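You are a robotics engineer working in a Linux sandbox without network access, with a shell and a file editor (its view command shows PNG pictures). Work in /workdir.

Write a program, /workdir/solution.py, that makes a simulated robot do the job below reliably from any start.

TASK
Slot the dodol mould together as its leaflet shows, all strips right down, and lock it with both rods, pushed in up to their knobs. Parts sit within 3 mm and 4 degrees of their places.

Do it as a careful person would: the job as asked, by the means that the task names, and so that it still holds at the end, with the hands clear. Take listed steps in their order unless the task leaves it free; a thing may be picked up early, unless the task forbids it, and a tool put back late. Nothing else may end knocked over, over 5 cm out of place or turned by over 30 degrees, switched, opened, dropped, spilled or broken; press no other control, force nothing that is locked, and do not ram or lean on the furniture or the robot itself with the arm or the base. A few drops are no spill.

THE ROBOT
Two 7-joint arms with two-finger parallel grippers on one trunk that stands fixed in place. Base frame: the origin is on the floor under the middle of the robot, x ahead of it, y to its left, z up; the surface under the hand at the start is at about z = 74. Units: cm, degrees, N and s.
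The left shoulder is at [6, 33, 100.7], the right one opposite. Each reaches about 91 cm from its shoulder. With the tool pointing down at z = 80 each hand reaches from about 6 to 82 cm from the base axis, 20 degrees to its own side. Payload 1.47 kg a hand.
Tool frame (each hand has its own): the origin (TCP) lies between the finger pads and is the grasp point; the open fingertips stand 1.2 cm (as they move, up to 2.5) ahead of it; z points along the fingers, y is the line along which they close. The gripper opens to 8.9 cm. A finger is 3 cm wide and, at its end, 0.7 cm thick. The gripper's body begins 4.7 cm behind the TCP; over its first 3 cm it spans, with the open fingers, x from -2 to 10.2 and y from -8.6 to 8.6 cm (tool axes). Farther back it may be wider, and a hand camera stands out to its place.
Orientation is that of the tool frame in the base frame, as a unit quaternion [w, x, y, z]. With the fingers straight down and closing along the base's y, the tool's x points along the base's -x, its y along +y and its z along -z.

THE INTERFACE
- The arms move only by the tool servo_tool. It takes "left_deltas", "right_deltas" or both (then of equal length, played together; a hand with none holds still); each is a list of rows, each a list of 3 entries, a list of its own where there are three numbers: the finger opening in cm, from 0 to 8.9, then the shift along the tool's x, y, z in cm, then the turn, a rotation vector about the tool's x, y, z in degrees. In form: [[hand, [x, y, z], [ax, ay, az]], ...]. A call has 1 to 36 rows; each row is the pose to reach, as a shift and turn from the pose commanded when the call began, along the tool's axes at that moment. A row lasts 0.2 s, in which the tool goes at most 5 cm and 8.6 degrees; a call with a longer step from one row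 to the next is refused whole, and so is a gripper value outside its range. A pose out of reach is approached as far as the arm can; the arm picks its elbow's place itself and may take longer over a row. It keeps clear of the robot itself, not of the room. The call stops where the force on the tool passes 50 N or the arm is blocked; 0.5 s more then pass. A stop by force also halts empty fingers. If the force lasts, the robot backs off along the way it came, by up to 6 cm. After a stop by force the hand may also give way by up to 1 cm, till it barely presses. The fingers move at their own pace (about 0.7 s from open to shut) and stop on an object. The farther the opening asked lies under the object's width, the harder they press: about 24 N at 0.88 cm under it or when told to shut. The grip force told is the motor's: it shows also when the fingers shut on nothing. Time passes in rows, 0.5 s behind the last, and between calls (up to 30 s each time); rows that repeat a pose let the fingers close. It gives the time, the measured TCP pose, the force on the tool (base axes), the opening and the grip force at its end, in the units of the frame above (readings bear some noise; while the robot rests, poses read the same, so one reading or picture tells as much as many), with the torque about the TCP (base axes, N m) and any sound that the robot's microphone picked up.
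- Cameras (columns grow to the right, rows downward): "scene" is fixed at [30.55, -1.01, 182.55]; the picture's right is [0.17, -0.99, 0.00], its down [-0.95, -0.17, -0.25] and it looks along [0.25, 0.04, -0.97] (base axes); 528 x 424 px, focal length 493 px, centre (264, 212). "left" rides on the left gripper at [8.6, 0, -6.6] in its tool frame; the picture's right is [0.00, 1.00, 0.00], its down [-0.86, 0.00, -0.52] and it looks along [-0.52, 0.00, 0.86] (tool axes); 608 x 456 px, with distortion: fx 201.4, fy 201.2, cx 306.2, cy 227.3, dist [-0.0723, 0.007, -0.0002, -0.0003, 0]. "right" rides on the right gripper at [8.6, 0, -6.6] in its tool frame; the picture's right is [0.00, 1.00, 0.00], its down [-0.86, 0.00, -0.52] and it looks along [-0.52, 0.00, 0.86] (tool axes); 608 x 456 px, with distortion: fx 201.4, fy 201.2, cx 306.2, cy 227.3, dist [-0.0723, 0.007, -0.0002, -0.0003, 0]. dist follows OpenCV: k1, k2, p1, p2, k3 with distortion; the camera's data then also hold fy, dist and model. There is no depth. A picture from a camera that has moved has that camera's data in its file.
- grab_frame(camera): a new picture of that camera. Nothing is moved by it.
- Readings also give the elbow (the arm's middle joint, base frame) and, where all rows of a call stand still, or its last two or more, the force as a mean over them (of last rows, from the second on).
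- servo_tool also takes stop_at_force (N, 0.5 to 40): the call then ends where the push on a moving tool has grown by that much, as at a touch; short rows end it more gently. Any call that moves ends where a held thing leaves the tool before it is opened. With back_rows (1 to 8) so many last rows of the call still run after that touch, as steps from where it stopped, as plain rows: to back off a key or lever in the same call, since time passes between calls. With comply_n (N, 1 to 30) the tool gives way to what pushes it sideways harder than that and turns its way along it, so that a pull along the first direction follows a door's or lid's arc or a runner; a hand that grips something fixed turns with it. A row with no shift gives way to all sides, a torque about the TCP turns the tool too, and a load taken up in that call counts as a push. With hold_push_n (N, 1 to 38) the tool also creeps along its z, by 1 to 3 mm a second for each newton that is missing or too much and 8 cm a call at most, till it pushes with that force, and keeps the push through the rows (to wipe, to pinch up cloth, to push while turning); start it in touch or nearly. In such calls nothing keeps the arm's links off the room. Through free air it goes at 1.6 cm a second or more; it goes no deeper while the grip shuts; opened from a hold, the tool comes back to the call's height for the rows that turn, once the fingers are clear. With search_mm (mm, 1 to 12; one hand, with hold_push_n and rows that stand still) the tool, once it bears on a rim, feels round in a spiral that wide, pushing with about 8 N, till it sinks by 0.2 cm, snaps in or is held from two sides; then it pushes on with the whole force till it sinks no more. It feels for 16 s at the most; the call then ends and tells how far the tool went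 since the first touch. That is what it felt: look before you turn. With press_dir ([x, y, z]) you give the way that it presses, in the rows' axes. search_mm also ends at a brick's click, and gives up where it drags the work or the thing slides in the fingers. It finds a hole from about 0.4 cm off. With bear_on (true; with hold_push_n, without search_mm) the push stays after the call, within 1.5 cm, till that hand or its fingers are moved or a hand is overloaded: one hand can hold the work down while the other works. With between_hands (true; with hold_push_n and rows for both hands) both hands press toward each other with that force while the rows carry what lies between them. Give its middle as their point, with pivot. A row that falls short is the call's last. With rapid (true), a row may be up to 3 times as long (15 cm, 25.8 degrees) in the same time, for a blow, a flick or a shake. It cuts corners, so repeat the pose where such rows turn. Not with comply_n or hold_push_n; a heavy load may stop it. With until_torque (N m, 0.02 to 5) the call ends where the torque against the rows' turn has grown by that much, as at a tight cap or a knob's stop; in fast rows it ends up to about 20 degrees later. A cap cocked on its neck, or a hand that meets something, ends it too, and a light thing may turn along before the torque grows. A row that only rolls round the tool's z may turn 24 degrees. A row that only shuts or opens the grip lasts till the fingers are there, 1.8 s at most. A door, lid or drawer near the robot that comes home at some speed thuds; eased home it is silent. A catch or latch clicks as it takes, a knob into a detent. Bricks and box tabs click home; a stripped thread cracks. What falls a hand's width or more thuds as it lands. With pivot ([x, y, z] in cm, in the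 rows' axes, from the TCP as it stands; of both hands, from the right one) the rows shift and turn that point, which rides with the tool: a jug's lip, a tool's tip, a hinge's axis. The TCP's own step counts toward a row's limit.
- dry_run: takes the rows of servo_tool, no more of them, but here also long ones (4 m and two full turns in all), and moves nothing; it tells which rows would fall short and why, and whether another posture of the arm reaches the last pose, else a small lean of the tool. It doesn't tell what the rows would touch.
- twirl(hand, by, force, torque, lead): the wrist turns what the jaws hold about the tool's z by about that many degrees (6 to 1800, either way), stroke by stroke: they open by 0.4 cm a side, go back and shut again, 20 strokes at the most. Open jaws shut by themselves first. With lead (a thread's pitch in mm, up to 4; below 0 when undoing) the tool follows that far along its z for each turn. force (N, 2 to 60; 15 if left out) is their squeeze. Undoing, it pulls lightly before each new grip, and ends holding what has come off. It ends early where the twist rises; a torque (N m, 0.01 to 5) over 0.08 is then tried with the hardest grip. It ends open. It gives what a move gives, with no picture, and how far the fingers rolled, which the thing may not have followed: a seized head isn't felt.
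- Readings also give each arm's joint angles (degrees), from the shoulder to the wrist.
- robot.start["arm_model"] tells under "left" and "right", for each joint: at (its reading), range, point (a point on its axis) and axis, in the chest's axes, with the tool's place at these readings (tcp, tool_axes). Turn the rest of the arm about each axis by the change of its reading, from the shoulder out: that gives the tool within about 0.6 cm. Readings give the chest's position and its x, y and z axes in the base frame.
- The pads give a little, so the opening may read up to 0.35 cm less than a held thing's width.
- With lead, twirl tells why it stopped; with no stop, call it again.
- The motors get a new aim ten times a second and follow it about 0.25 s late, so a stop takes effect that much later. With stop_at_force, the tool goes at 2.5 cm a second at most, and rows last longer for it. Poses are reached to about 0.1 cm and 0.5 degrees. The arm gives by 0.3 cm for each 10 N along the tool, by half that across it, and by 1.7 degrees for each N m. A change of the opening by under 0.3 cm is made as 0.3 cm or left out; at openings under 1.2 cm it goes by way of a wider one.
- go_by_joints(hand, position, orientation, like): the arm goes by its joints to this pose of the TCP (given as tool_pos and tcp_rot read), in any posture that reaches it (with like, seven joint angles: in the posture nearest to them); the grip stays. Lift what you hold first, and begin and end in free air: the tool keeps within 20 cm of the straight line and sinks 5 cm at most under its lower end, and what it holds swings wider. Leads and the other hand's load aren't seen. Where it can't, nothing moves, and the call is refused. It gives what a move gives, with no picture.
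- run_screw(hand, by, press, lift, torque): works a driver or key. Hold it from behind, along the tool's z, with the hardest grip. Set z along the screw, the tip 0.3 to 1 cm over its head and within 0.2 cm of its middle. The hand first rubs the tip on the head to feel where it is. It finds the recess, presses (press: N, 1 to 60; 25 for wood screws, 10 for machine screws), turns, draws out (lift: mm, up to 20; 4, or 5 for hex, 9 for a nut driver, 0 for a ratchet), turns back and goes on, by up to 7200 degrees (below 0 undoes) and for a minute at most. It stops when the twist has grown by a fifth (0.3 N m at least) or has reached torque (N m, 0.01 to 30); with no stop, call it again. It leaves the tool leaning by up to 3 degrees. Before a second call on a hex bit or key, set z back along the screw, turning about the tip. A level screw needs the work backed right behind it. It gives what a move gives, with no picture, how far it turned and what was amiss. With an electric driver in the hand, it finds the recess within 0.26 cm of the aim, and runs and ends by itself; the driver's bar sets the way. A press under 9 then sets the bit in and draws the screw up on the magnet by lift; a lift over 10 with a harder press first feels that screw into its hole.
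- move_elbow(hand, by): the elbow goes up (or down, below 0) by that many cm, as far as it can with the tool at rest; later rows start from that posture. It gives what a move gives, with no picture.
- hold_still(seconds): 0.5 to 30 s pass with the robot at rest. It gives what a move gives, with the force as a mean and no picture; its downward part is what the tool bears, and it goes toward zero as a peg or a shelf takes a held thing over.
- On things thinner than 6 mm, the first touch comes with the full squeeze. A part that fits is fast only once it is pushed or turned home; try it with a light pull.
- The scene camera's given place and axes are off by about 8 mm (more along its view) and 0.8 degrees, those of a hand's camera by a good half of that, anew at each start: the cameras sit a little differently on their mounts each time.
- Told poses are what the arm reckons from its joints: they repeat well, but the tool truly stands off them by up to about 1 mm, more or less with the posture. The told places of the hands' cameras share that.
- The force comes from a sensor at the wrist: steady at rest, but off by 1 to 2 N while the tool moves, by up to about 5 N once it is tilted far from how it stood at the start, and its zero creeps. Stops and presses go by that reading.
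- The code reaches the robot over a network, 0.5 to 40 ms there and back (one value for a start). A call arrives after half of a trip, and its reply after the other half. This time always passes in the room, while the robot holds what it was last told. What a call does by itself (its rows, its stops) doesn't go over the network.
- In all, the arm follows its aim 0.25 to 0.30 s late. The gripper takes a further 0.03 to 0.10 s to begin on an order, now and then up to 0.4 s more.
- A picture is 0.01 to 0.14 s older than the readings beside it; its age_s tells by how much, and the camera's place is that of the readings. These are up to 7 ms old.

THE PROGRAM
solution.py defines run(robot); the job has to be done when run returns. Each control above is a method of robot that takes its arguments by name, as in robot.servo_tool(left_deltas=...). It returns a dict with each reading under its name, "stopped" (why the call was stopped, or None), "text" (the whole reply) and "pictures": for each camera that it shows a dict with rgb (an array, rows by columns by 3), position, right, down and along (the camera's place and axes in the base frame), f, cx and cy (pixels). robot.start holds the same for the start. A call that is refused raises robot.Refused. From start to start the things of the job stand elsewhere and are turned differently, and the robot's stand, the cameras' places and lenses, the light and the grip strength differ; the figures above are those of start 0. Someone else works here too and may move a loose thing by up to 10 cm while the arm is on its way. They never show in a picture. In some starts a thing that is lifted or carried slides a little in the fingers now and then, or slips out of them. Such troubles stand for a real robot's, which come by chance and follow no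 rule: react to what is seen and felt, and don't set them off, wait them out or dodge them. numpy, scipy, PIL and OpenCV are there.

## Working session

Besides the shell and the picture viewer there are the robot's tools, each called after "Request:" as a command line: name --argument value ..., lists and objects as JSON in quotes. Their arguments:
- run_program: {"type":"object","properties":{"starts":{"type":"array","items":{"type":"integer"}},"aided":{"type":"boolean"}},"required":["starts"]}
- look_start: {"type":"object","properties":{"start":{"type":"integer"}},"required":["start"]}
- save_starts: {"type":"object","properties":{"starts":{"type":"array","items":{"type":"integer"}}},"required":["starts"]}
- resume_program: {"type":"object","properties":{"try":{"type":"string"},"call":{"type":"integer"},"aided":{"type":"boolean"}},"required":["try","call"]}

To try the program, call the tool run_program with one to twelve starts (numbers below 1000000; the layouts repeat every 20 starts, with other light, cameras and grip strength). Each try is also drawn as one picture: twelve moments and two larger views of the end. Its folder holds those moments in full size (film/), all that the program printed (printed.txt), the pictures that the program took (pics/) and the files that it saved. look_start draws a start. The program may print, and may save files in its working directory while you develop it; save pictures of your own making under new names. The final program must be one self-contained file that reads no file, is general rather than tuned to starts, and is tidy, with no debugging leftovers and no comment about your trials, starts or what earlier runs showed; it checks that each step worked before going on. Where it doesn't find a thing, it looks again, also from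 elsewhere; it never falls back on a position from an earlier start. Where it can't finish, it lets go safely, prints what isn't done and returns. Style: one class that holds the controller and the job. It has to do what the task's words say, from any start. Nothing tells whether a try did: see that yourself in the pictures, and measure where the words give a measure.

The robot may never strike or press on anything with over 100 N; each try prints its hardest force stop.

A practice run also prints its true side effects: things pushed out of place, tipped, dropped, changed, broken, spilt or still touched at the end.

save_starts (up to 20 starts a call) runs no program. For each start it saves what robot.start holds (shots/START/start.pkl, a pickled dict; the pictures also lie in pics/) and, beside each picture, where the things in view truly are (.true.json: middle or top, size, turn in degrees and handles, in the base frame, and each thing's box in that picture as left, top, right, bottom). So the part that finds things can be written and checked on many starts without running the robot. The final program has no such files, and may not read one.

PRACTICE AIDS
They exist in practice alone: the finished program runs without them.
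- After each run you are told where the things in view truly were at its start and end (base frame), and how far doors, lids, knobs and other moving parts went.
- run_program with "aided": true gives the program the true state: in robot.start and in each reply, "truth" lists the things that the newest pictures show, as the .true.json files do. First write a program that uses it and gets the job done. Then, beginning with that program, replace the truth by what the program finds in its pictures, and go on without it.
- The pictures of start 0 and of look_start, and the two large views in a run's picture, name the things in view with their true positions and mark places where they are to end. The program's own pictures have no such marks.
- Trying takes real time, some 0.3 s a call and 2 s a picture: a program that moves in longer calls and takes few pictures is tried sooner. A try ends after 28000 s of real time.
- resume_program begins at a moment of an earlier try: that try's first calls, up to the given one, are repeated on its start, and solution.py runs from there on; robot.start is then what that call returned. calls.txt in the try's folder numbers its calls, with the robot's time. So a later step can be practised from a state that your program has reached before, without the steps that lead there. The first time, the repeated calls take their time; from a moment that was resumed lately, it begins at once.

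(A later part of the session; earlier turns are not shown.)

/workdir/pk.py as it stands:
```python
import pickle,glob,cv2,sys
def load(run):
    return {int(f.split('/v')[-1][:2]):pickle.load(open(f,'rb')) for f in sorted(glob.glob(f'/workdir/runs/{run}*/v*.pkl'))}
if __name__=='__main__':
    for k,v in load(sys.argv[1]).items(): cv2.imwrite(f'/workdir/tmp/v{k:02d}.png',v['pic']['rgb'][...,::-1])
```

View /workdir/tmp/a.png

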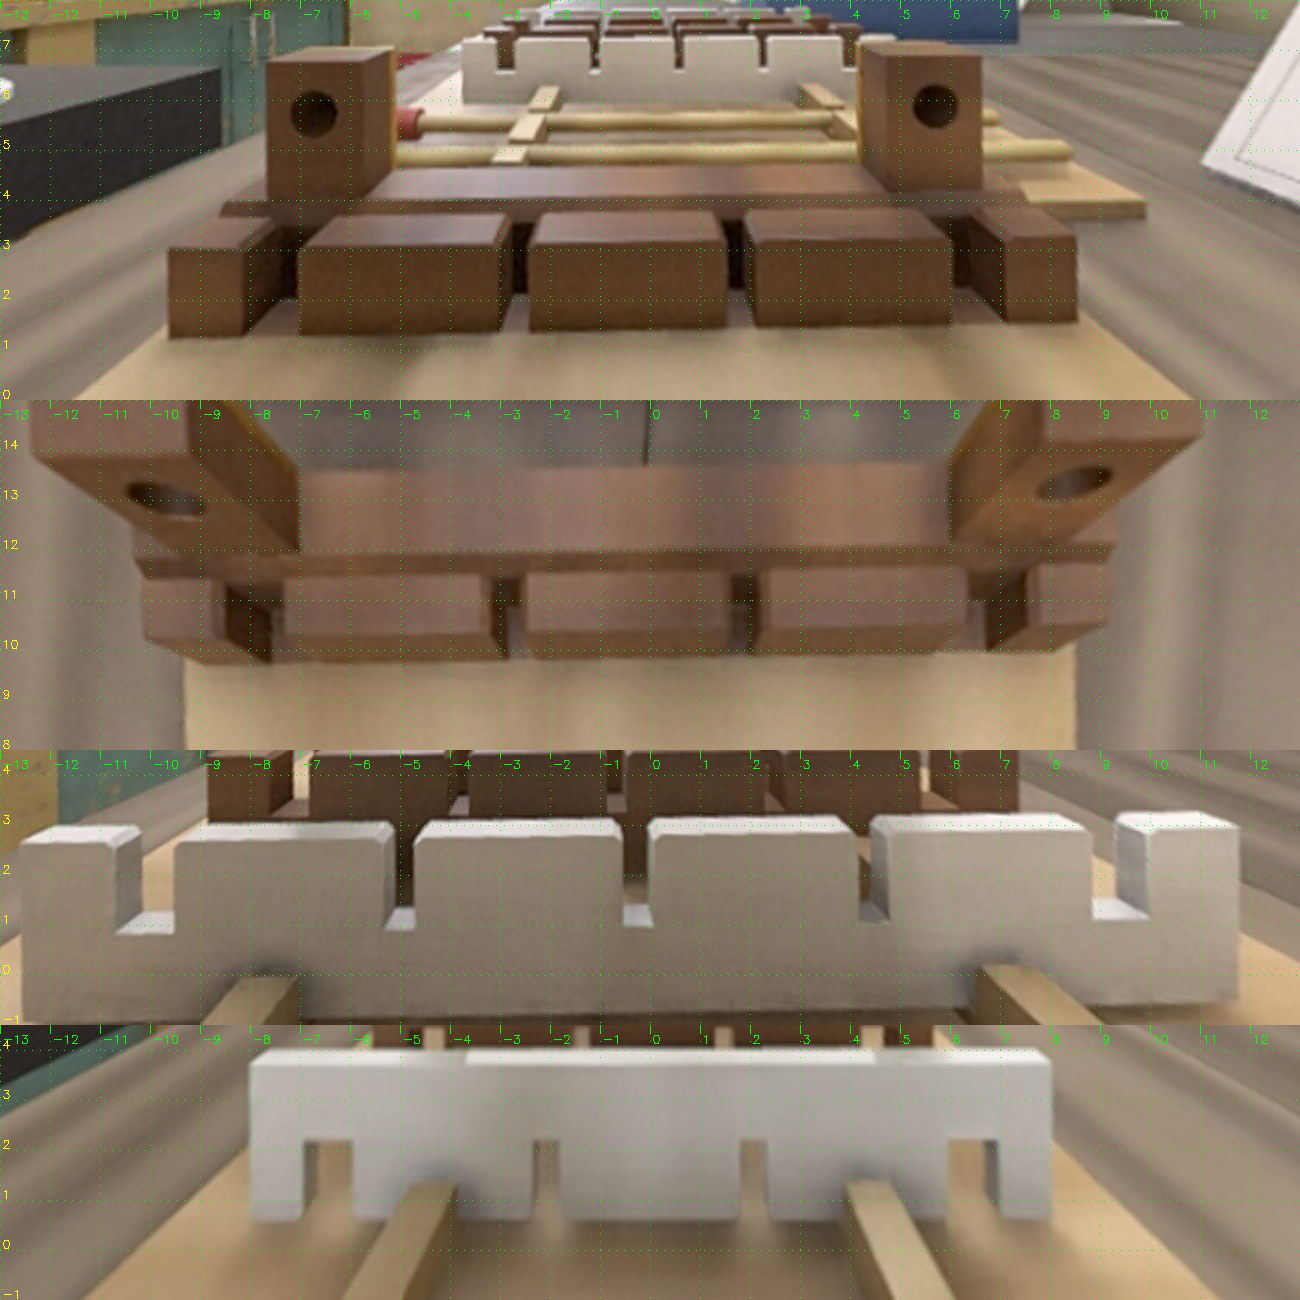

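View /workdir/tmp/b.png

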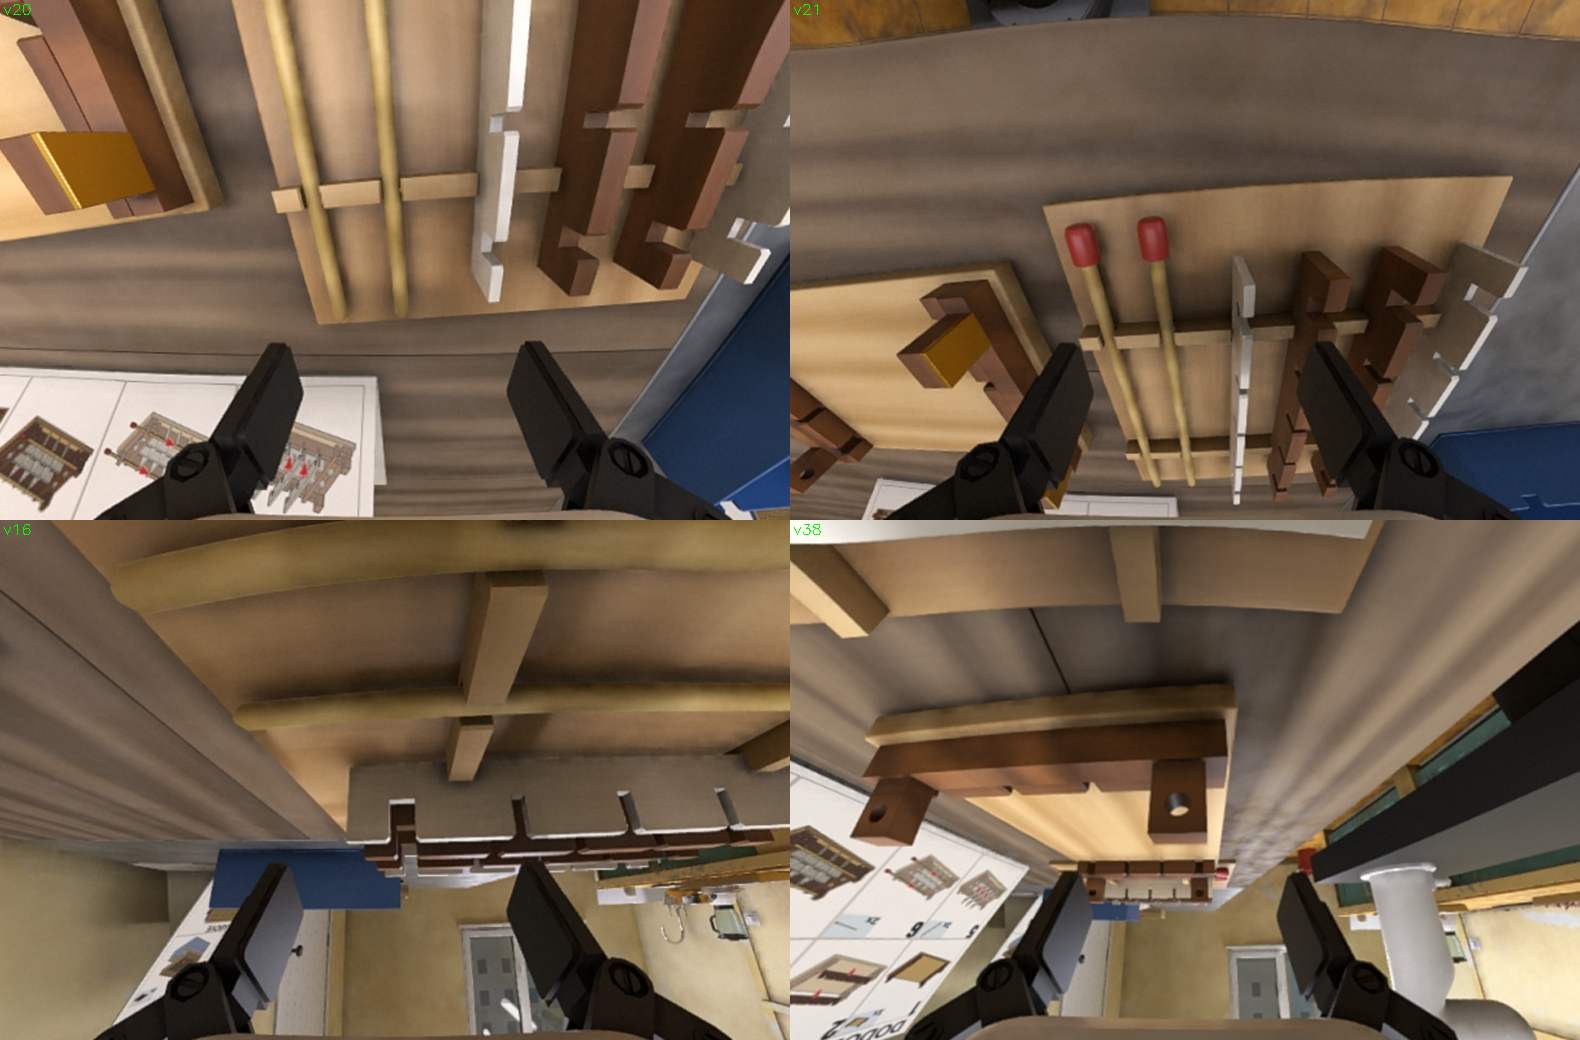

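```bash
cd /workdir; cat > geofit.py <<'E'
import numpy as np,cv2,sys
from scipy.spatial.transform import Rotation as Rot
from scipy.optimize import least_squares
from pk import load
np.set_printoptions(precision=3,suppress=True,linewidth=160)
def prism(profile,axis,lo,hi):
    # profile in (a,z); extruded along axis (0:x,1:y)
    def P(a,z,e): return [e,a,z] if axis==0 else [a,e,z]
    E=[]
    for i,(a,z) in enumerate(profile):
        b,w=profile[(i+1)%len(profile)]
        E+=[(P(a,z,lo),P(b,w,lo)),(P(a,z,hi),P(b,w,hi)),(P(a,z,lo),P(a,z,hi))]
    return E
def box(lo,hi): return prism([(lo[0],lo[2]),(hi[0],lo[2]),(hi[0],hi[2]),(lo[0],hi[2])],1,lo[1],hi[1])
def circ(c,r):
    t=np.linspace(0,2*np.pi,17);p=np.array(c)+r*np.stack([np.cos(t),0*t,np.sin(t)],1)
    return [(p[i],p[i+1]) for i in range(16)]
def base(g):
    B=[([-g['px'],-g['py'],0],[g['px'],g['py'],g['pz']])];E=box(*B[0])
    for s in (-1,1):
        def yy(a,b): return sorted([s*a,s*b])
        y0,y1=yy(g['cy0'],g['by0'])
        xs=[-g['cx'],-g['s2']-g['w2']/2,-g['s2']+g['w2']/2,-g['s1']-g['w1']/2,-g['s1']+g['w1']/2,g['s1']-g['w1']/2,g['s1']+g['w1']/2,g['s2']-g['w2']/2,g['s2']+g['w2']/2,g['cx']]
        for i in range(5):
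            a,b=xs[2*i],xs[2*i+1];c=g['ch'];h=g['cz']
            pr=[(a,g['pz']),(b,g['pz'])]+([(b,h-c),(b-c,h)] if i<4 else [(b,h)])+([(a+c,h),(a,h-c)] if i>0 else [(a,h)])
            E+=prism(pr,1,y0,y1);B.append(([a,y0,g['pz']],[b,y1,h-0.03]))
        y0,y1=yy(g['by0'],g['by1']);B.append(([-g['bx'],y0,g['pz']],[g['bx'],y1,g['bz']]));E+=box(*B[-1])
        for t in (-1,1):
            y0,y1=yy(g['qy0'],g['qy1'] if s<0 else g['qy2'])
            B.append(([t*g['hx']-g['qw']/2,y0,g['bz']],[t*g['hx']+g['qw']/2,y1,g['qz']]));E+=box(*B[-1])
            E+=circ([t*g['hx'],s*g['qy0'],g['hz']],g['hr'])
            if s<0:E+=circ([t*g['hx'],s*g['qy1'],g['hz']],g['hr'])
    return E,B
def strip(L,T,notch,depth,ch,up):
    H=3.4;pr=[(-L/2,-H/2),(L/2,-H/2),(L/2,H/2)];B=[([-L/2,-T/2,-H/2],[L/2,T/2,H/2-depth])];x=L/2
    for c,w in sorted(notch,reverse=True):
        if ch: pr+=[(c+w/2+ch,H/2),(c+w/2,H/2-ch),(c+w/2,H/2-depth),(c-w/2,H/2-depth),(c-w/2,H/2-ch),(c-w/2-ch,H/2)]
        else: pr+=[(c+w/2,H/2),(c+w/2,H/2-depth),(c-w/2,H/2-depth),(c-w/2,H/2)]
        B.append(([c+w/2,-T/2,-H/2],[x,T/2,H/2]));x=c-w/2
    B.append(([-L/2,-T/2,-H/2],[x,T/2,H/2]));pr.append((-L/2,H/2))
    E=prism(pr,1,-T/2,T/2)
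    if not up:
        E=np.array(E)*[1,1,-1];B=np.sort(np.array(B)*[1,1,-1],1)
    return E,B
def lng(g,T): return strip(g['LL'],T,[(-g['n2'],g['nw2']),(-g['n1'],g['nw1']),(0,g['nw1']),(g['n1'],g['nw1']),(g['n2'],g['nw2'])],g['nd'],g['nch'],1)
def sht(g,T): return strip(g['SL'],T,[(-g['m2'],g['mw2']),(-g['m1'],g['mw1']),(g['m1'],g['mw1']),(g['m2'],g['mw2'])],g['md'],0,0)
G=dict(px=9.5,py=14,pz=1.2,cy0=10.2,by0=11.6,by1=13.5,cx=9,bx=9,bz=3.5,cz=3.0,s1=2.25,s2=7,w1=.6,w2=1.1,ch=.15,qy0=11.6,qy1=13.5,qy2=13.7,hx=7,qw=2.2,qz=6.9,hz=5.3,hr=.5,
 LL=23.1,n1=4.5,n2=9.25,nw1=.6,nw2=1.1,nd=1.75,nch=.15,SL=17.4,m1=2.25,m2=7,mw1=.6,mw2=1.1,md=1.75,Tw=1.,Td=.5)
def shapes(g): return dict(base=base(g),lw=lng(g,g['Tw']),ld=lng(g,g['Td']),sw=sht(g,g['Tw']),sd=sht(g,g['Td']))
NM={'mould base':'base','long mould wall':'lw','long divider':'ld','short mould wall':'sw','short divider':'sd'}
def campose(pic,d):
    R=np.stack([pic['right'],pic['down'],pic['along']],1)
    return pic['position']+R@d[:3],R@Rot.from_rotvec(d[3:]).as_matrix()
def proj(pic,c,R,X):
    Q=(X-c)@R;z=np.maximum(Q[:,2],1e-3);x=Q[:,0]/z;y=Q[:,1]/z;r=x*x+y*y;d=pic['dist'];k=1+d[0]*r+d[1]*r*r
    return np.stack([(x*k+2*d[2]*x*y+d[3]*(r+2*x*x))*pic['f']+pic['cx'],(y*k+d[2]*(r+2*y*y)+2*d[3]*x*y)*pic['fy']+pic['cy']],1),(Q[:,2]>1)&(r<4.5)
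def blocked(c,X,B):
    B=np.array(B,float);lo=B[:,0]+.03;hi=B[:,1]-.03;d=c-X;d[np.abs(d)<1e-9]=1e-9
    t0=(lo[None]-X[:,None])/d[:,None];t1=(hi[None]-X[:,None])/d[:,None]
    a=np.minimum(t0,t1).max(2);b=np.maximum(t0,t1).min(2)
    return ((a<b)&(b>0)&(a<1)).any(1)
def main(run,ids,free_rounds,GG,show):
    V=load(run);g=dict(GG)
    T={}
    for v in V.values():
        for t in v['truth']:
            if t['name'] in NM:T[tuple(t['centre'])]=t
    objs=[]
    for t in T.values():
        k=NM[t['name']];p=np.array(t['centre']);yaw=t['yaw']
        if k=='base':p[2]=74;yaw+=90
        objs.append([k,np.r_[p,0,0,np.radians(yaw)]])
    cal={'left':np.zeros(6),'right':np.zeros(6)}
    views=[(i,V[i]['pic'],'left' if np.linalg.norm(V[i]['pic']['position']-V[i]['last']['left_tool_pos'])<11.5 else 'right') for i in ids]
    IM={i:cv2.GaussianBlur(p['rgb'].astype('f4'),(0,0),.6) for i,p,h in views}
    fm={}
    for h in cal:
        st=np.array([IM[i].max(2) for i,p,hh in views if hh==h]);m=(np.percentile(st,60,axis=0)<60).astype('u1');m[:240]=0;m[375:]=1
        fm[h]=cv2.dilate(m,np.ones((13,13)))
    S0=shapes(g);idx={}
    for k,(E,B) in S0.items():
        E=np.array(E,float);L=np.linalg.norm(E[:,1]-E[:,0],axis=1);e=[];u=[]
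        for j,l in enumerate(L):
            if l<.25 and not(k=='base' and abs(l-.195)<.02):continue
            n=max(1,int(l/.4)) if l<5 else int(l/.8);e+=[j]*n;u+=list((np.arange(n)+1)/(n+1))
        idx[k]=(np.array(e),np.array(u))
    def pts(S):
        o={}
        for k,(E,B) in S.items():
            E=np.array(E,float);e,u=idx[k];d=E[e,1]-E[e,0];o[k]=(E[e,0]+d*u[:,None],d/np.linalg.norm(d,axis=1)[:,None])
        return o
    dv={i:np.zeros(6) for i,_,_ in views}
    for rad,free,pv in free_rounds:
        S=shapes(g);PT=pts(S);M=[]
        for i,pic,h in views:
            c,R=campose(pic,cal[h]+dv[i])
            for oi,(k,q) in enumerate(objs):
                Ro=Rot.from_rotvec(q[3:]).as_matrix();X=PT[k][0]@Ro.T+q[:3];u,ok=proj(pic,c,R,X)
                ok&=(u[:,0]>8)&(u[:,0]<600)&(u[:,1]>8)&(u[:,1]<448)&(np.linalg.norm(X-c,axis=1)<28)
                if k!='base':ok&=X[:,2]>76.3
                j=np.where(ok)[0];j=j[fm[h][u[j,1].astype(int),u[j,0].astype(int)]==0]
                for k2,q2 in objs:
                    R2=Rot.from_rotvec(q2[3:]).as_matrix()
                    if len(j):j=j[~blocked((c-q2[:3])@R2,(X[j]-q2[:3])@R2,S[k2][1])]
                if len(j)<5:continue
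                u=u[j];t=proj(pic,c,R,X[j]+.01*PT[k][1][j]@Ro.T)[0]-u;t/=np.linalg.norm(t,axis=1)[:,None];n=t[:,::-1]*[1,-1]
                s=np.arange(-rad-1,rad+1.1,.5);pr=0
                for a in(-1,0,1):
                    w=(u+a*t)[:,None]+s[None,:,None]*n[:,None];pr=pr+cv2.remap(IM[i],w[...,0].astype('f4'),w[...,1].astype('f4'),cv2.INTER_CUBIC)/3
                gr=np.linalg.norm(pr[:,2:]-pr[:,:-2],axis=2);s=s[1:-1]
                pk=(gr[:,1:-1]>=gr[:,2:])&(gr[:,1:-1]>gr[:,:-2]);sc=pk*np.sqrt(gr[:,1:-1])*np.exp(-.5*(s[1:-1]/(rad*.6))**2);b=sc.argmax(1)+1;r=np.arange(len(j))
                den=gr[r,b-1]-2*gr[r,b]+gr[r,b+1];off=s[b]+.25*(gr[r,b-1]-gr[r,b+1])/np.minimum(den,-1e-6)
                ok=(sc.max(1)>0)&(gr[r,b]>5);w=np.sqrt(np.minimum(gr[r,b]/20,1))
                M.append((i,pic,h,oi,j[ok],(u+off[:,None]*n)[ok],n[ok],w[ok]))
        names=list(free)
        x0=np.r_[cal['left'],cal['right'],np.concatenate([q for k,q in objs]),[g[n] for n in names],np.concatenate([dv[i] for i,_,_ in views])]
        no=len(objs)*6;vi={v[0]:n for n,v in enumerate(views)};o2=12+no+len(names)
        def res1(m,x,PT):
            i,pic,h,oi,j,mm,n,w=m
            c,R=campose(pic,(x[:6] if h=='left' else x[6:12])+x[o2+6*vi[i]:o2+6*vi[i]+6]);q=x[12+oi*6:18+oi*6]
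            return ((proj(pic,c,R,PT[objs[oi][0]][0][j]@Rot.from_rotvec(q[3:]).as_matrix().T+q[:3])[0]-mm)*n).sum(1)
        pri=np.r_[np.tile([.5]*3+[.012]*3,2),np.tile([.3,.3,.1,.003,.003,.03],len(objs)),[.3]*len(names),np.tile([.03*pv]*3+[.001*pv]*3,len(views))]
        x=x0.copy();xp=x0.copy();xp[:12]=0;xp[o2:]=0
        for it in range(3):
            gg=dict(g,**dict(zip(names,x[12+no:o2])));PT=pts(shapes(gg));PD=[pts(shapes(dict(gg,**{n:gg[n]+1e-4}))) for n in names]
            H=np.diag(1/pri**2)*4;bb=H@(x-xp);allr=[]
            for m in M:
                r=res1(m,x,PT);allr.append(r);cols=list(range(0,6) if m[2]=='left' else range(6,12))+list(range(12+m[3]*6,18+m[3]*6));J=[]
                for cI in cols:
                    y=x.copy();y[cI]+=1e-5;J.append((res1(m,y,PT)-r)/1e-5)
                J+=J[:6];cols+=list(range(o2+6*vi[m[0]],o2+6*vi[m[0]]+6))
                for a,P2 in enumerate(PD):J.append((res1(m,x,P2)-r)/1e-4);cols.append(12+no+a)
                J=np.array(J).T;w=m[7]**2/(1+(r/(rad*.25))**2)**2
                H[np.ix_(cols,cols)]+=J.T@(J*w[:,None]);bb[cols]+=J.T@(w*r)
            x-=np.linalg.solve(H,bb)
        cal['left'],cal['right']=x[:6],x[6:12]
        for a,o in enumerate(objs):o[1]=x[12+6*a:18+6*a]
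        g.update(zip(names,x[12+no:o2]))
        for i in vi:dv[i]=x[o2+6*vi[i]:o2+6*vi[i]+6]
        r=np.concatenate(allr);print(rad,len(r),np.median(np.abs(r)).round(3),cal['left']*([1]*3+[57.3]*3),cal['right']*([1]*3+[57.3]*3))
    print({k:round(float(v),3) for k,v in g.items()})
    for k,q in objs:print(k,q*([1]*3+[57.3]*3))
    print('view dev rms',np.array(list(dv.values())).std(0)*([1]*3+[57.3]*3))
    S=shapes(g);PT=pts(S)
    for i,pic,h in views:
        if i in show:
            im=cv2.resize(pic['rgb'][...,::-1],None,fx=3,fy=3,interpolation=cv2.INTER_CUBIC);im=(255*(im/255.)**.7).astype('u1');c,R=campose(pic,cal[h]+dv[i])
            for m in M:
                if m[0]==i:
                    q=objs[m[3]][1]
                    for u in proj(pic,c,R,PT[objs[m[3]][0]][0][m[4]]@Rot.from_rotvec(q[3:]).as_matrix().T+q[:3])[0]:cv2.circle(im,tuple(int(a) for a in (u*3+1)*8),10,(0,255,0),-1,cv2.LINE_AA,3)
            cv2.imwrite(f'tmp/f{i}.png',im)
    return g
if __name__=='__main__':
    ids=list(range(1,22))+list(range(27,39))
    F=[k for k in G if k not in('LL','SL')]
    main('004',ids,[(12,[],.01),(10,[],.01),(8,[],.01),(8,F,.01),(6,F,.01),(6,F,.01),(5,F,.3),(4,F,1),(3,F,1),(3,F,1),(2,F,1),(2,F,1)],G,[7,10,11,15,32,38])
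E
time python3 geofit.py; cd tmp; python3 -c "
import cv2,numpy as np
a=cv2.imread('f11.png')[100:720,:1500];b=cv2.imread('f7.png')[450:830,300:1800];c=cv2.imread('f38.png')[300:830,:1500]
cv2.imwrite('a.png',np.vstack([a,b,c]))"
```

```text
12 17504 2.83 [-0.051  0.027  0.055 -0.076 -0.036 -0.117] [-0.051 -0.127 -0.143 -0.189  0.219  0.105]
10 17439 2.242 [-0.11   0.071  0.102 -0.062  0.001 -0.129] [-0.111 -0.232 -0.246 -0.379  0.408  0.159]
8 17142 1.806 [-0.166  0.14   0.136 -0.002  0.077 -0.073] [-0.138 -0.249 -0.324 -0.37   0.501  0.103]
8 17497 1.558 [-0.234  0.2    0.196  0.037  0.153  0.038] [-0.134 -0.244 -0.439 -0.205  0.547 -0.117]
6 17697 1.181 [-0.24   0.259  0.252  0.088  0.123  0.15 ] [-0.07  -0.243 -0.544 -0.079  0.456 -0.337]
6 18234 0.885 [-0.226  0.317  0.324  0.104  0.027  0.287] [ 0.015 -0.305 -0.666 -0.125  0.314 -0.549]
5 18479 0.608 [-0.215  0.361  0.379  0.114 -0.083  0.368] [ 0.057 -0.34  -0.703 -0.151  0.247 -0.535]
4 18537 0.361 [-0.217  0.395  0.407  0.117 -0.164  0.374] [ 0.107 -0.34  -0.693 -0.125  0.101 -0.421]
3 18548 0.275 [-0.225  0.41   0.415  0.13  -0.181  0.37 ] [ 0.131 -0.33  -0.708 -0.098  0.038 -0.386]
3 18616 0.245 [-0.233  0.411  0.416  0.129 -0.173  0.362] [ 0.148 -0.325 -0.721 -0.086 -0.014 -0.368]
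2 18228 0.24 [-0.225  0.41   0.415  0.132 -0.185  0.367] [ 0.133 -0.319 -0.737 -0.065  0.019 -0.384]
2 18138 0.235 [-0.22   0.408  0.415  0.134 -0.195  0.371] [ 0.13  -0.317 -0.752 -0.056  0.03  -0.388]
{'px': 9.471, 'py': 14.042, 'pz': 1.41, 'cy0': 10.518, 'by0': 11.603, 'by1': 13.433, 'cx': 9.019, 'bx': 9.015, 'bz': 3.426, 'cz': 3.209, 's1': 2.257, 's2': 7.023, 'w1': 0.569, 'w2': 1.067, 'ch': 0.141, 'qy0': 11.924, 'qy1': 13.215, 'qy2': 13.515, 'hx': 7.018, 'qw': 2.173, 'qz': 6.534, 'hz': 5.363, 'hr': 0.498, 'LL': 23.1, 'n1': 4.507, 'n2': 9.267, 'nw1': 0.565, 'nw2': 1.064, 'nd': 1.728, 'nch': 0.15, 'SL': 17.4, 'm1': 2.248, 'm2': 7.027, 'mw1': 0.568, 'mw2': 1.115, 'md': 1.762, 'Tw': 0.989, 'Td': 0.509}
base [52.216  7.766 74.298  0.052 -0.038  4.53 ]
ld [52.323 48.261 76.823 -0.071 -0.415  4.021]
lw [52.076 43.728 76.832  0.134 -0.024  4.255]
lw [52.412 39.24  76.847  0.126 -0.027  4.27 ]
ld [52.706 35.253 76.847 -0.279 -0.087  4.269]
sd [ 51.822 -13.653  76.794  -0.064  -0.102  -0.568]
sw [ 51.767 -18.266  76.783  -0.075  -0.081  -0.587]
sd [ 51.745 -22.897  76.798  -0.132  -0.063  -0.546]
sw [ 51.677 -27.507  76.781  -0.055  -0.069  -0.57 ]
sd [ 51.64  -32.124  76.791  -0.143  -0.045  -0.547]
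view dev rms [0.015 0.018 0.012 0.021 0.019 0.01 ]
real	0m17.205s
user	0m27.451s
sys	0m0.382s
```

View /workdir/tmp/a.png

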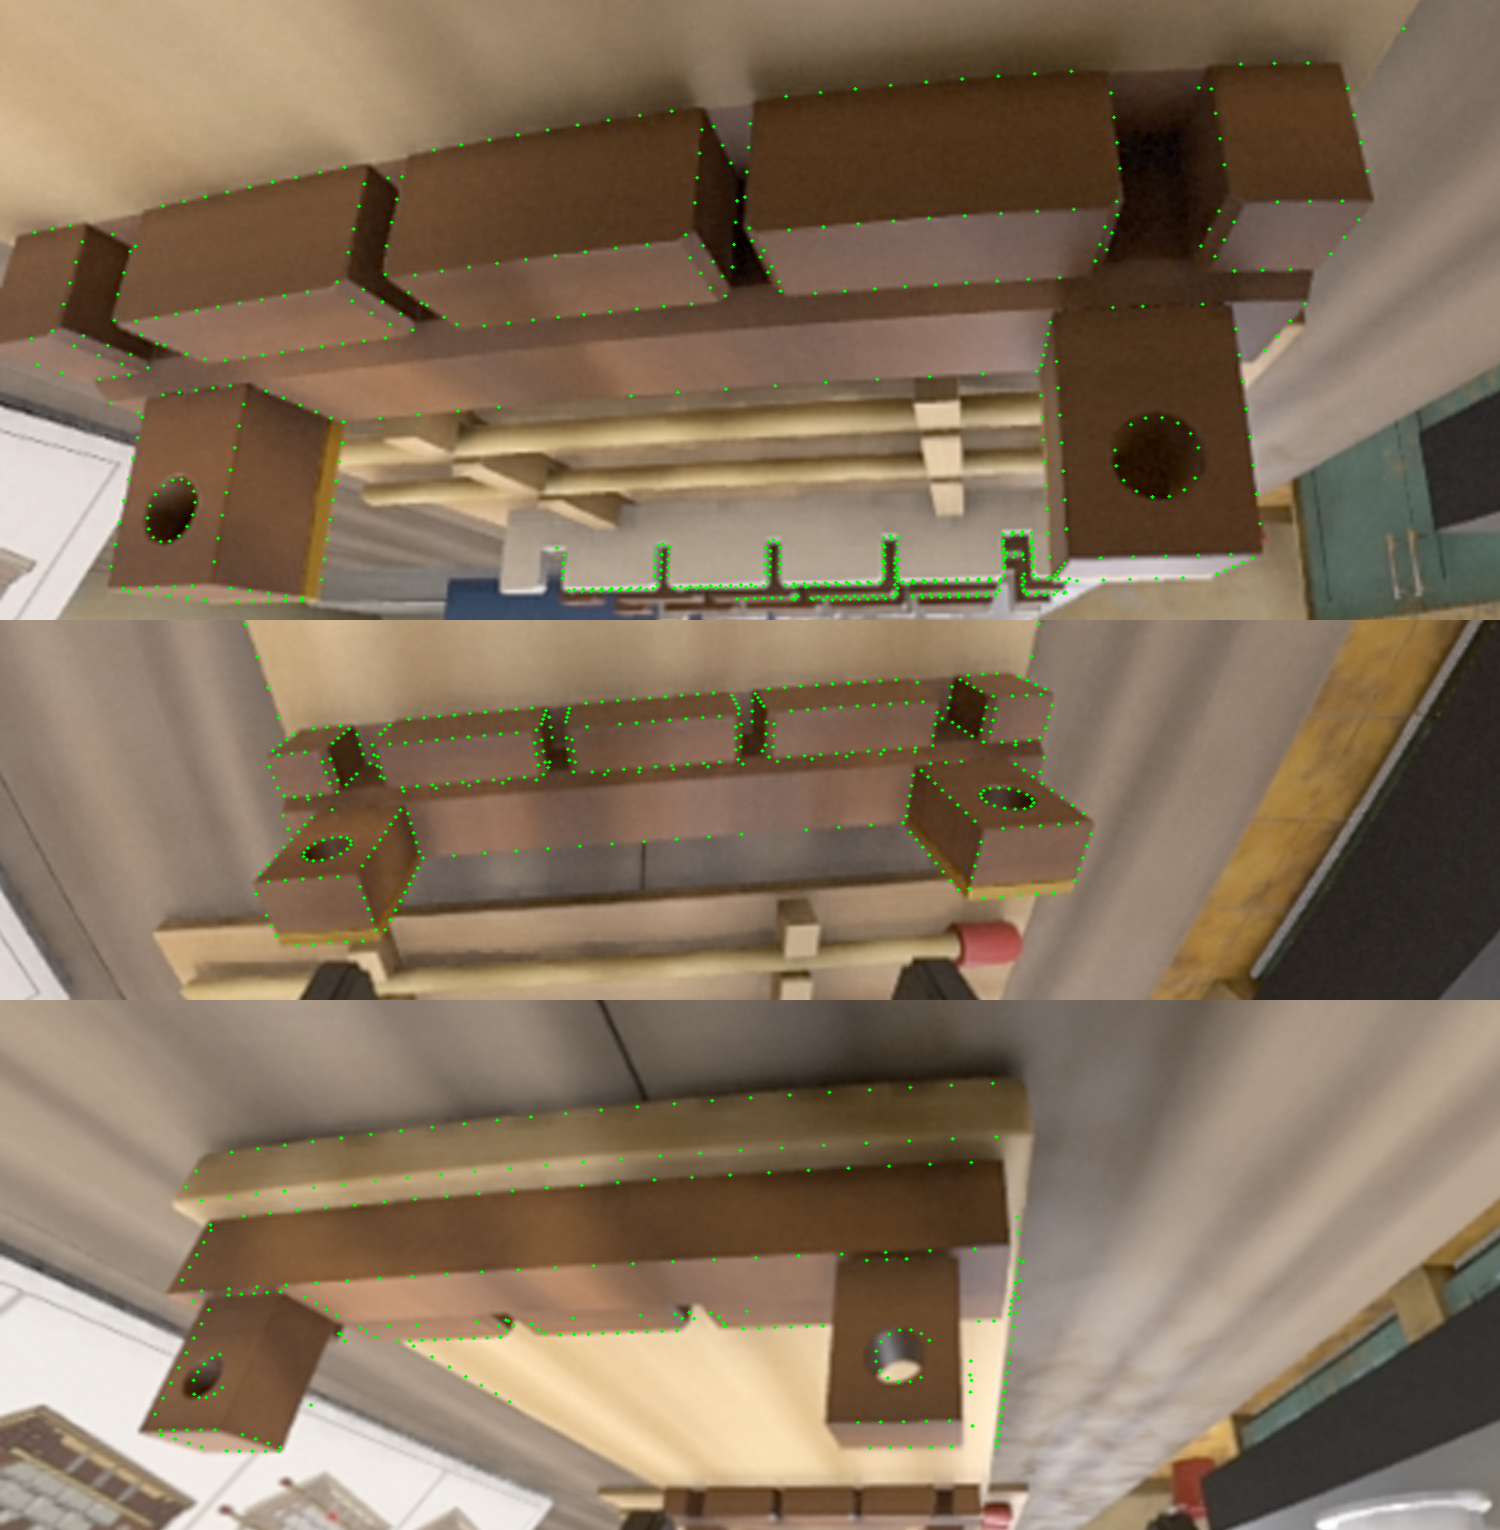

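```bash
cd /workdir; cat > gf2.py <<'E'
from geofit import *
G.update(px=9.5,pz=1.4,cy0=10.5,by0=11.6,by1=13.4,bz=3.75,cz=3.2,s2=7.02,w1=.57,w2=1.07,qy0=11.75,qy1=13.3,qy2=13.5,hx=7.02,qz=6.55,hz=5.37,n2=9.27,m2=7.02,nw1=.57,nw2=1.07,mw1=.57,mw2=1.07)
import geofit
ids=list(range(1,22))+list(range(27,39))
F=[k for k in G if k not in('LL','SL')]
src=open('geofit.py').read().replace("p[2]=74;","p[2]=74.3;").replace("cal={'left':np.zeros(6),'right':np.zeros(6)}","cal={'left':np.array([-.22,.408,.415,.0023,-.0034,.0065]),'right':np.array([.13,-.317,-.752,-.001,.0005,-.0068])}").split("if __name__")[0]
ns={};exec(src,ns)
ns['main']('004',ids,[(5,[],.01),(4,[],.01),(4,['bz','qy0','qy1'],.3),(4,F,.3),(3,F,1),(3,F,1),(2,F,1),(2,F,1)],G,[7,10,11,15,32,38,20,37])
E
python3 gf2.py | tail -14; cd tmp; python3 -c "
import cv2,numpy as np
a=cv2.imread('f11.png')[100:720,:1500];b=cv2.imread('f7.png')[450:830,300:1800];c=cv2.imread('f38.png')[300:830,:1500]
cv2.imwrite('a.png',cv2.resize(np.vstack([a,b,c]),None,fx=.8,fy=.8,interpolation=cv2.INTER_AREA))"
```

```text
2 18022 0.232 [-0.218  0.425  0.401  0.151 -0.211  0.373] [ 0.146 -0.293 -0.814 -0.027 -0.029 -0.399]
2 18006 0.228 [-0.215  0.424  0.403  0.153 -0.215  0.377] [ 0.146 -0.289 -0.818 -0.008 -0.024 -0.379]
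{'px': 9.466, 'py': 14.017, 'pz': 1.425, 'cy0': 10.511, 'by0': 11.596, 'by1': 13.418, 'cx': 9.014, 'bx': 9.011, 'bz': 3.476, 'cz': 3.226, 's1': 2.258, 's2': 7.021, 'w1': 0.574, 'w2': 1.068, 'ch': 0.146, 'qy0': 11.917, 'qy1': 13.205, 'qy2': 13.506, 'hx': 7.013, 'qw': 2.181, 'qz': 6.554, 'hz': 5.379, 'hr': 0.497, 'LL': 23.1, 'n1': 4.508, 'n2': 9.266, 'nw1': 0.572, 'nw2': 1.074, 'nd': 1.734, 'nch': 0.147, 'SL': 17.4, 'm1': 2.243, 'm2': 7.037, 'mw1': 0.559, 'mw2': 1.12, 'md': 1.758, 'Tw': 0.991, 'Td': 0.509}
base [52.212  7.766 74.303  0.021 -0.024  4.513]
ld [51.744 48.227 76.83   0.125 -0.046  4.249]
lw [52.078 43.727 76.843  0.109 -0.014  4.237]
lw [52.413 39.243 76.862  0.295 -0.022  4.257]
ld [52.705 35.258 76.861  0.039 -0.077  4.257]
sd [ 51.813 -13.644  76.83    0.025  -0.069  -0.566]
sw [ 51.797 -18.266  76.814  -0.059  -0.049  -0.642]
sd [ 51.742 -22.903  76.832  -0.024  -0.064  -0.568]
sw [ 51.662 -27.519  76.82   -0.089  -0.018  -0.573]
sd [ 51.63  -32.14   76.835  -0.084   0.017  -0.57 ]
view dev rms [0.015 0.018 0.012 0.023 0.021 0.01 ]
```

View /workdir/tmp/a.png

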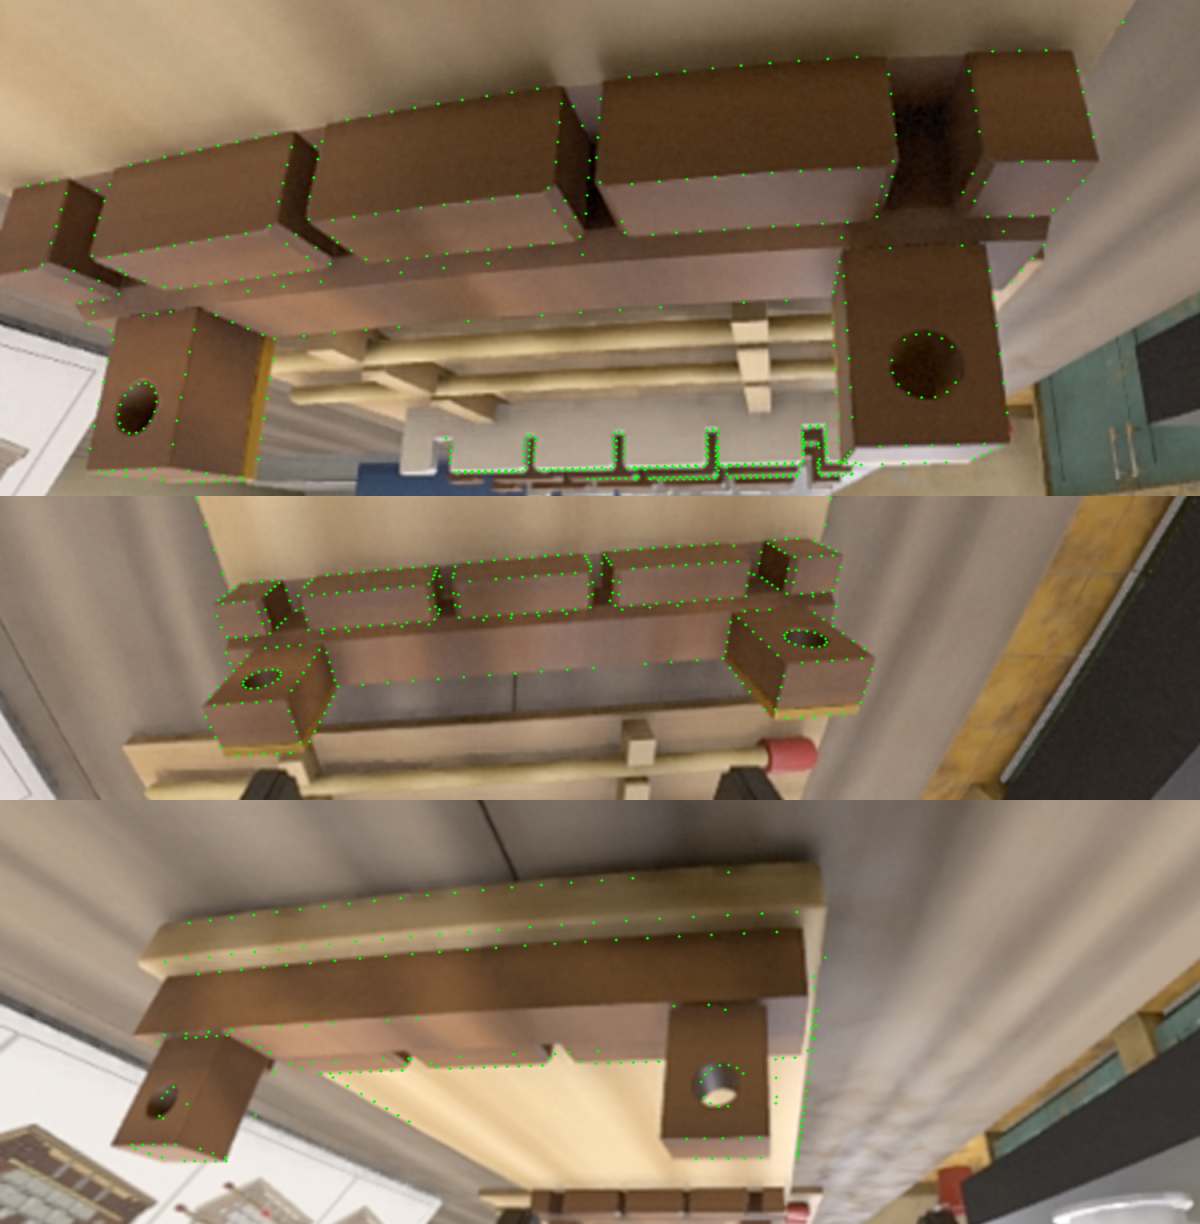

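```bash
cd /workdir; sed -i 's/by1=13.4,bz=3.75/by1=13.3,bz=3.9/; s/qy0=11.75,qy1=13.3/qy0=11.9,qy1=13.3/; s/\[(5,\[\],.01),(4,\[\],.01),(4,\[.bz.,.qy0.,.qy1.\],.3),/[(6,[],.01),(6,[],.01),(6,["qy1","by1"],.01),(6,["qy1","by1"],.01),(4,["qy1","by1"],.01),/' gf2.py; python3 gf2.py | tail -13 | head -4; cd tmp; python3 -c "
import cv2,numpy as np
a=cv2.imread('f11.png')[100:720,:1500];b=cv2.imread('f37.png')[300:830,:1500];c=cv2.imread('f38.png')[300:830,:1500]
cv2.imwrite('a.png',cv2.resize(np.vstack([a,b,c]),None,fx=.8,fy=.8,interpolation=cv2.INTER_AREA))"
```

```text
2 17486 0.229 [-0.211  0.42   0.408  0.152 -0.217  0.387] [ 0.153 -0.281 -0.816  0.031 -0.008 -0.395]
{'px': 9.465, 'py': 14.013, 'pz': 1.426, 'cy0': 10.512, 'by0': 11.6, 'by1': 13.404, 'cx': 9.014, 'bx': 9.01, 'bz': 3.817, 'cz': 3.229, 's1': 2.257, 's2': 7.022, 'w1': 0.575, 'w2': 1.069, 'ch': 0.146, 'qy0': 11.916, 'qy1': 13.207, 'qy2': 13.503, 'hx': 7.013, 'qw': 2.181, 'qz': 6.561, 'hz': 5.386, 'hr': 0.499, 'LL': 23.1, 'n1': 4.507, 'n2': 9.266, 'nw1': 0.572, 'nw2': 1.075, 'nd': 1.734, 'nch': 0.147, 'SL': 17.4, 'm1': 2.238, 'm2': 7.046, 'mw1': 0.538, 'mw2': 1.128, 'md': 1.757, 'Tw': 0.99, 'Td': 0.509}
base [52.205  7.77  74.292  0.03  -0.022  4.499]
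ld [51.743 48.228 76.825  0.16  -0.046  4.239]
```

View /workdir/tmp/a.png

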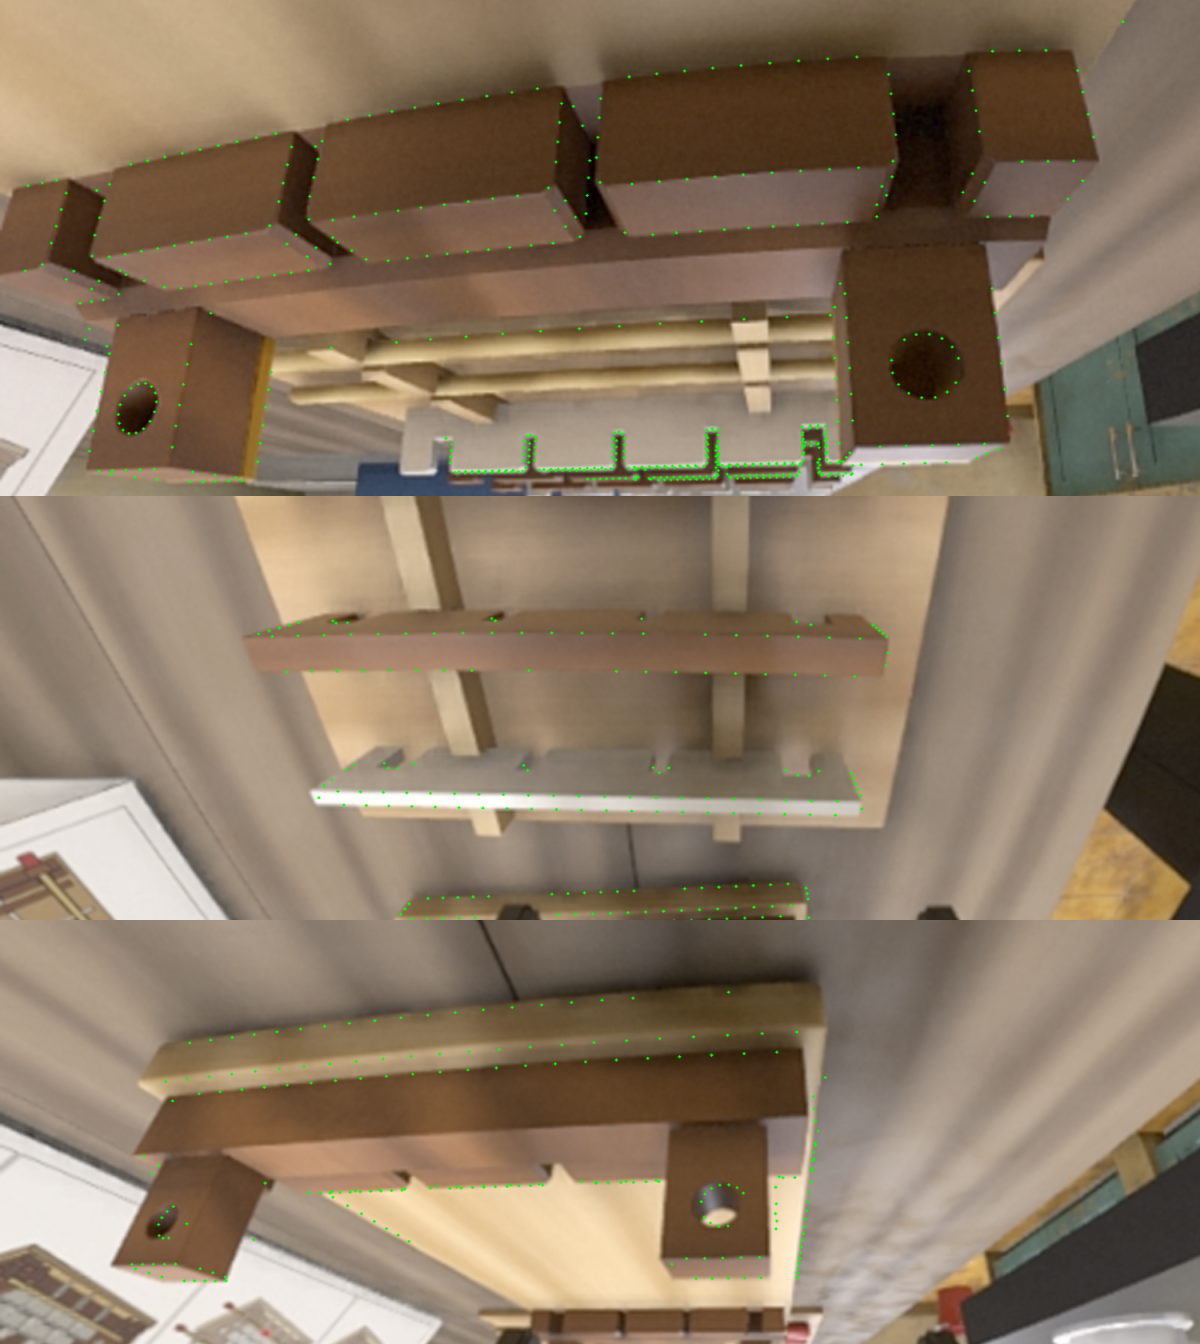

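```bash
cd /workdir; python3 - <<'E'
s=open('geofit.py').read()
s=s.replace("""[g['bx'],y1,g['bz']]));E+=box(*B[-1])""","""[g['bx'],y1,g['cz']]));B.append(([-g['bx'],min(s*g['bc'],s*g['by1']),g['pz']],[g['bx'],max(s*g['bc'],s*g['by1']),g['bz']]));E+=prism([(s*g['by0'],g['pz']),(s*g['by1'],g['pz']),(s*g['by1'],g['bz']),(s*g['bc'],g['bz']),(s*g['by0'],g['cz'])],0,-g['bx'],g['bx'])""").replace("G=dict(px","G=dict(bc=11.9,px")
open('geofit.py','w').write(s)
s=open('gf2.py').read()
s=s.replace("by1=13.3,bz=3.9","by1=13.4,bz=3.5").replace("qy1=13.3","qy1=13.2").replace('(6,["qy1","by1"],.01),(6,["qy1","by1"],.01),(4,["qy1","by1"],.01)','(8,[],4),(8,[],4),(6,[],4),(6,[],4),(5,[],3),(4,[],2)')
open('gf2.py','w').write(s)
E
python3 gf2.py | tail -13 ; cd tmp; python3 -c "
import cv2,numpy as np
a=cv2.imread('f11.png')[100:520,:1500];c=cv2.imread('f38.png')[300:830,:1500]
cv2.imwrite('a.png',cv2.resize(np.vstack([a,c]),None,fx=.8,fy=.8,interpolation=cv2.INTER_AREA))"
```

```text
2 18859 0.206 [-0.217  0.42   0.407  0.15  -0.21   0.376] [ 0.15  -0.29  -0.817 -0.015 -0.05  -0.378]
{'bc': 11.899, 'px': 9.465, 'py': 14.018, 'pz': 1.432, 'cy0': 10.511, 'by0': 11.594, 'by1': 13.424, 'cx': 9.014, 'bx': 9.01, 'bz': 3.447, 'cz': 3.234, 's1': 2.257, 's2': 7.019, 'w1': 0.572, 'w2': 1.068, 'ch': 0.147, 'qy0': 11.919, 'qy1': 13.209, 'qy2': 13.505, 'hx': 7.015, 'qw': 2.175, 'qz': 6.557, 'hz': 5.379, 'hr': 0.498, 'LL': 23.1, 'n1': 4.507, 'n2': 9.266, 'nw1': 0.572, 'nw2': 1.074, 'nd': 1.736, 'nch': 0.147, 'SL': 17.4, 'm1': 2.25, 'm2': 7.035, 'mw1': 0.577, 'mw2': 1.111, 'md': 1.758, 'Tw': 0.99, 'Td': 0.509}
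base [52.213  7.765 74.296  0.021 -0.026  4.516]
ld [51.743 48.228 76.827  0.227 -0.047  4.25 ]
lw [52.078 43.728 76.838  0.138 -0.016  4.239]
lw [52.413 39.247 76.857  0.446 -0.018  4.262]
ld [52.705 35.261 76.856  0.14  -0.075  4.26 ]
sd [ 51.81  -13.644  76.828  -0.017  -0.105  -0.585]
sw [ 51.783 -18.269  76.815  -0.17   -0.058  -0.634]
sd [ 51.736 -22.904  76.832  -0.073  -0.064  -0.577]
sw [ 51.656 -27.52   76.821  -0.104  -0.04   -0.573]
sd [ 51.63  -32.143  76.838  -0.177  -0.019  -0.572]
view dev rms [0.016 0.019 0.013 0.023 0.023 0.01 ]
```

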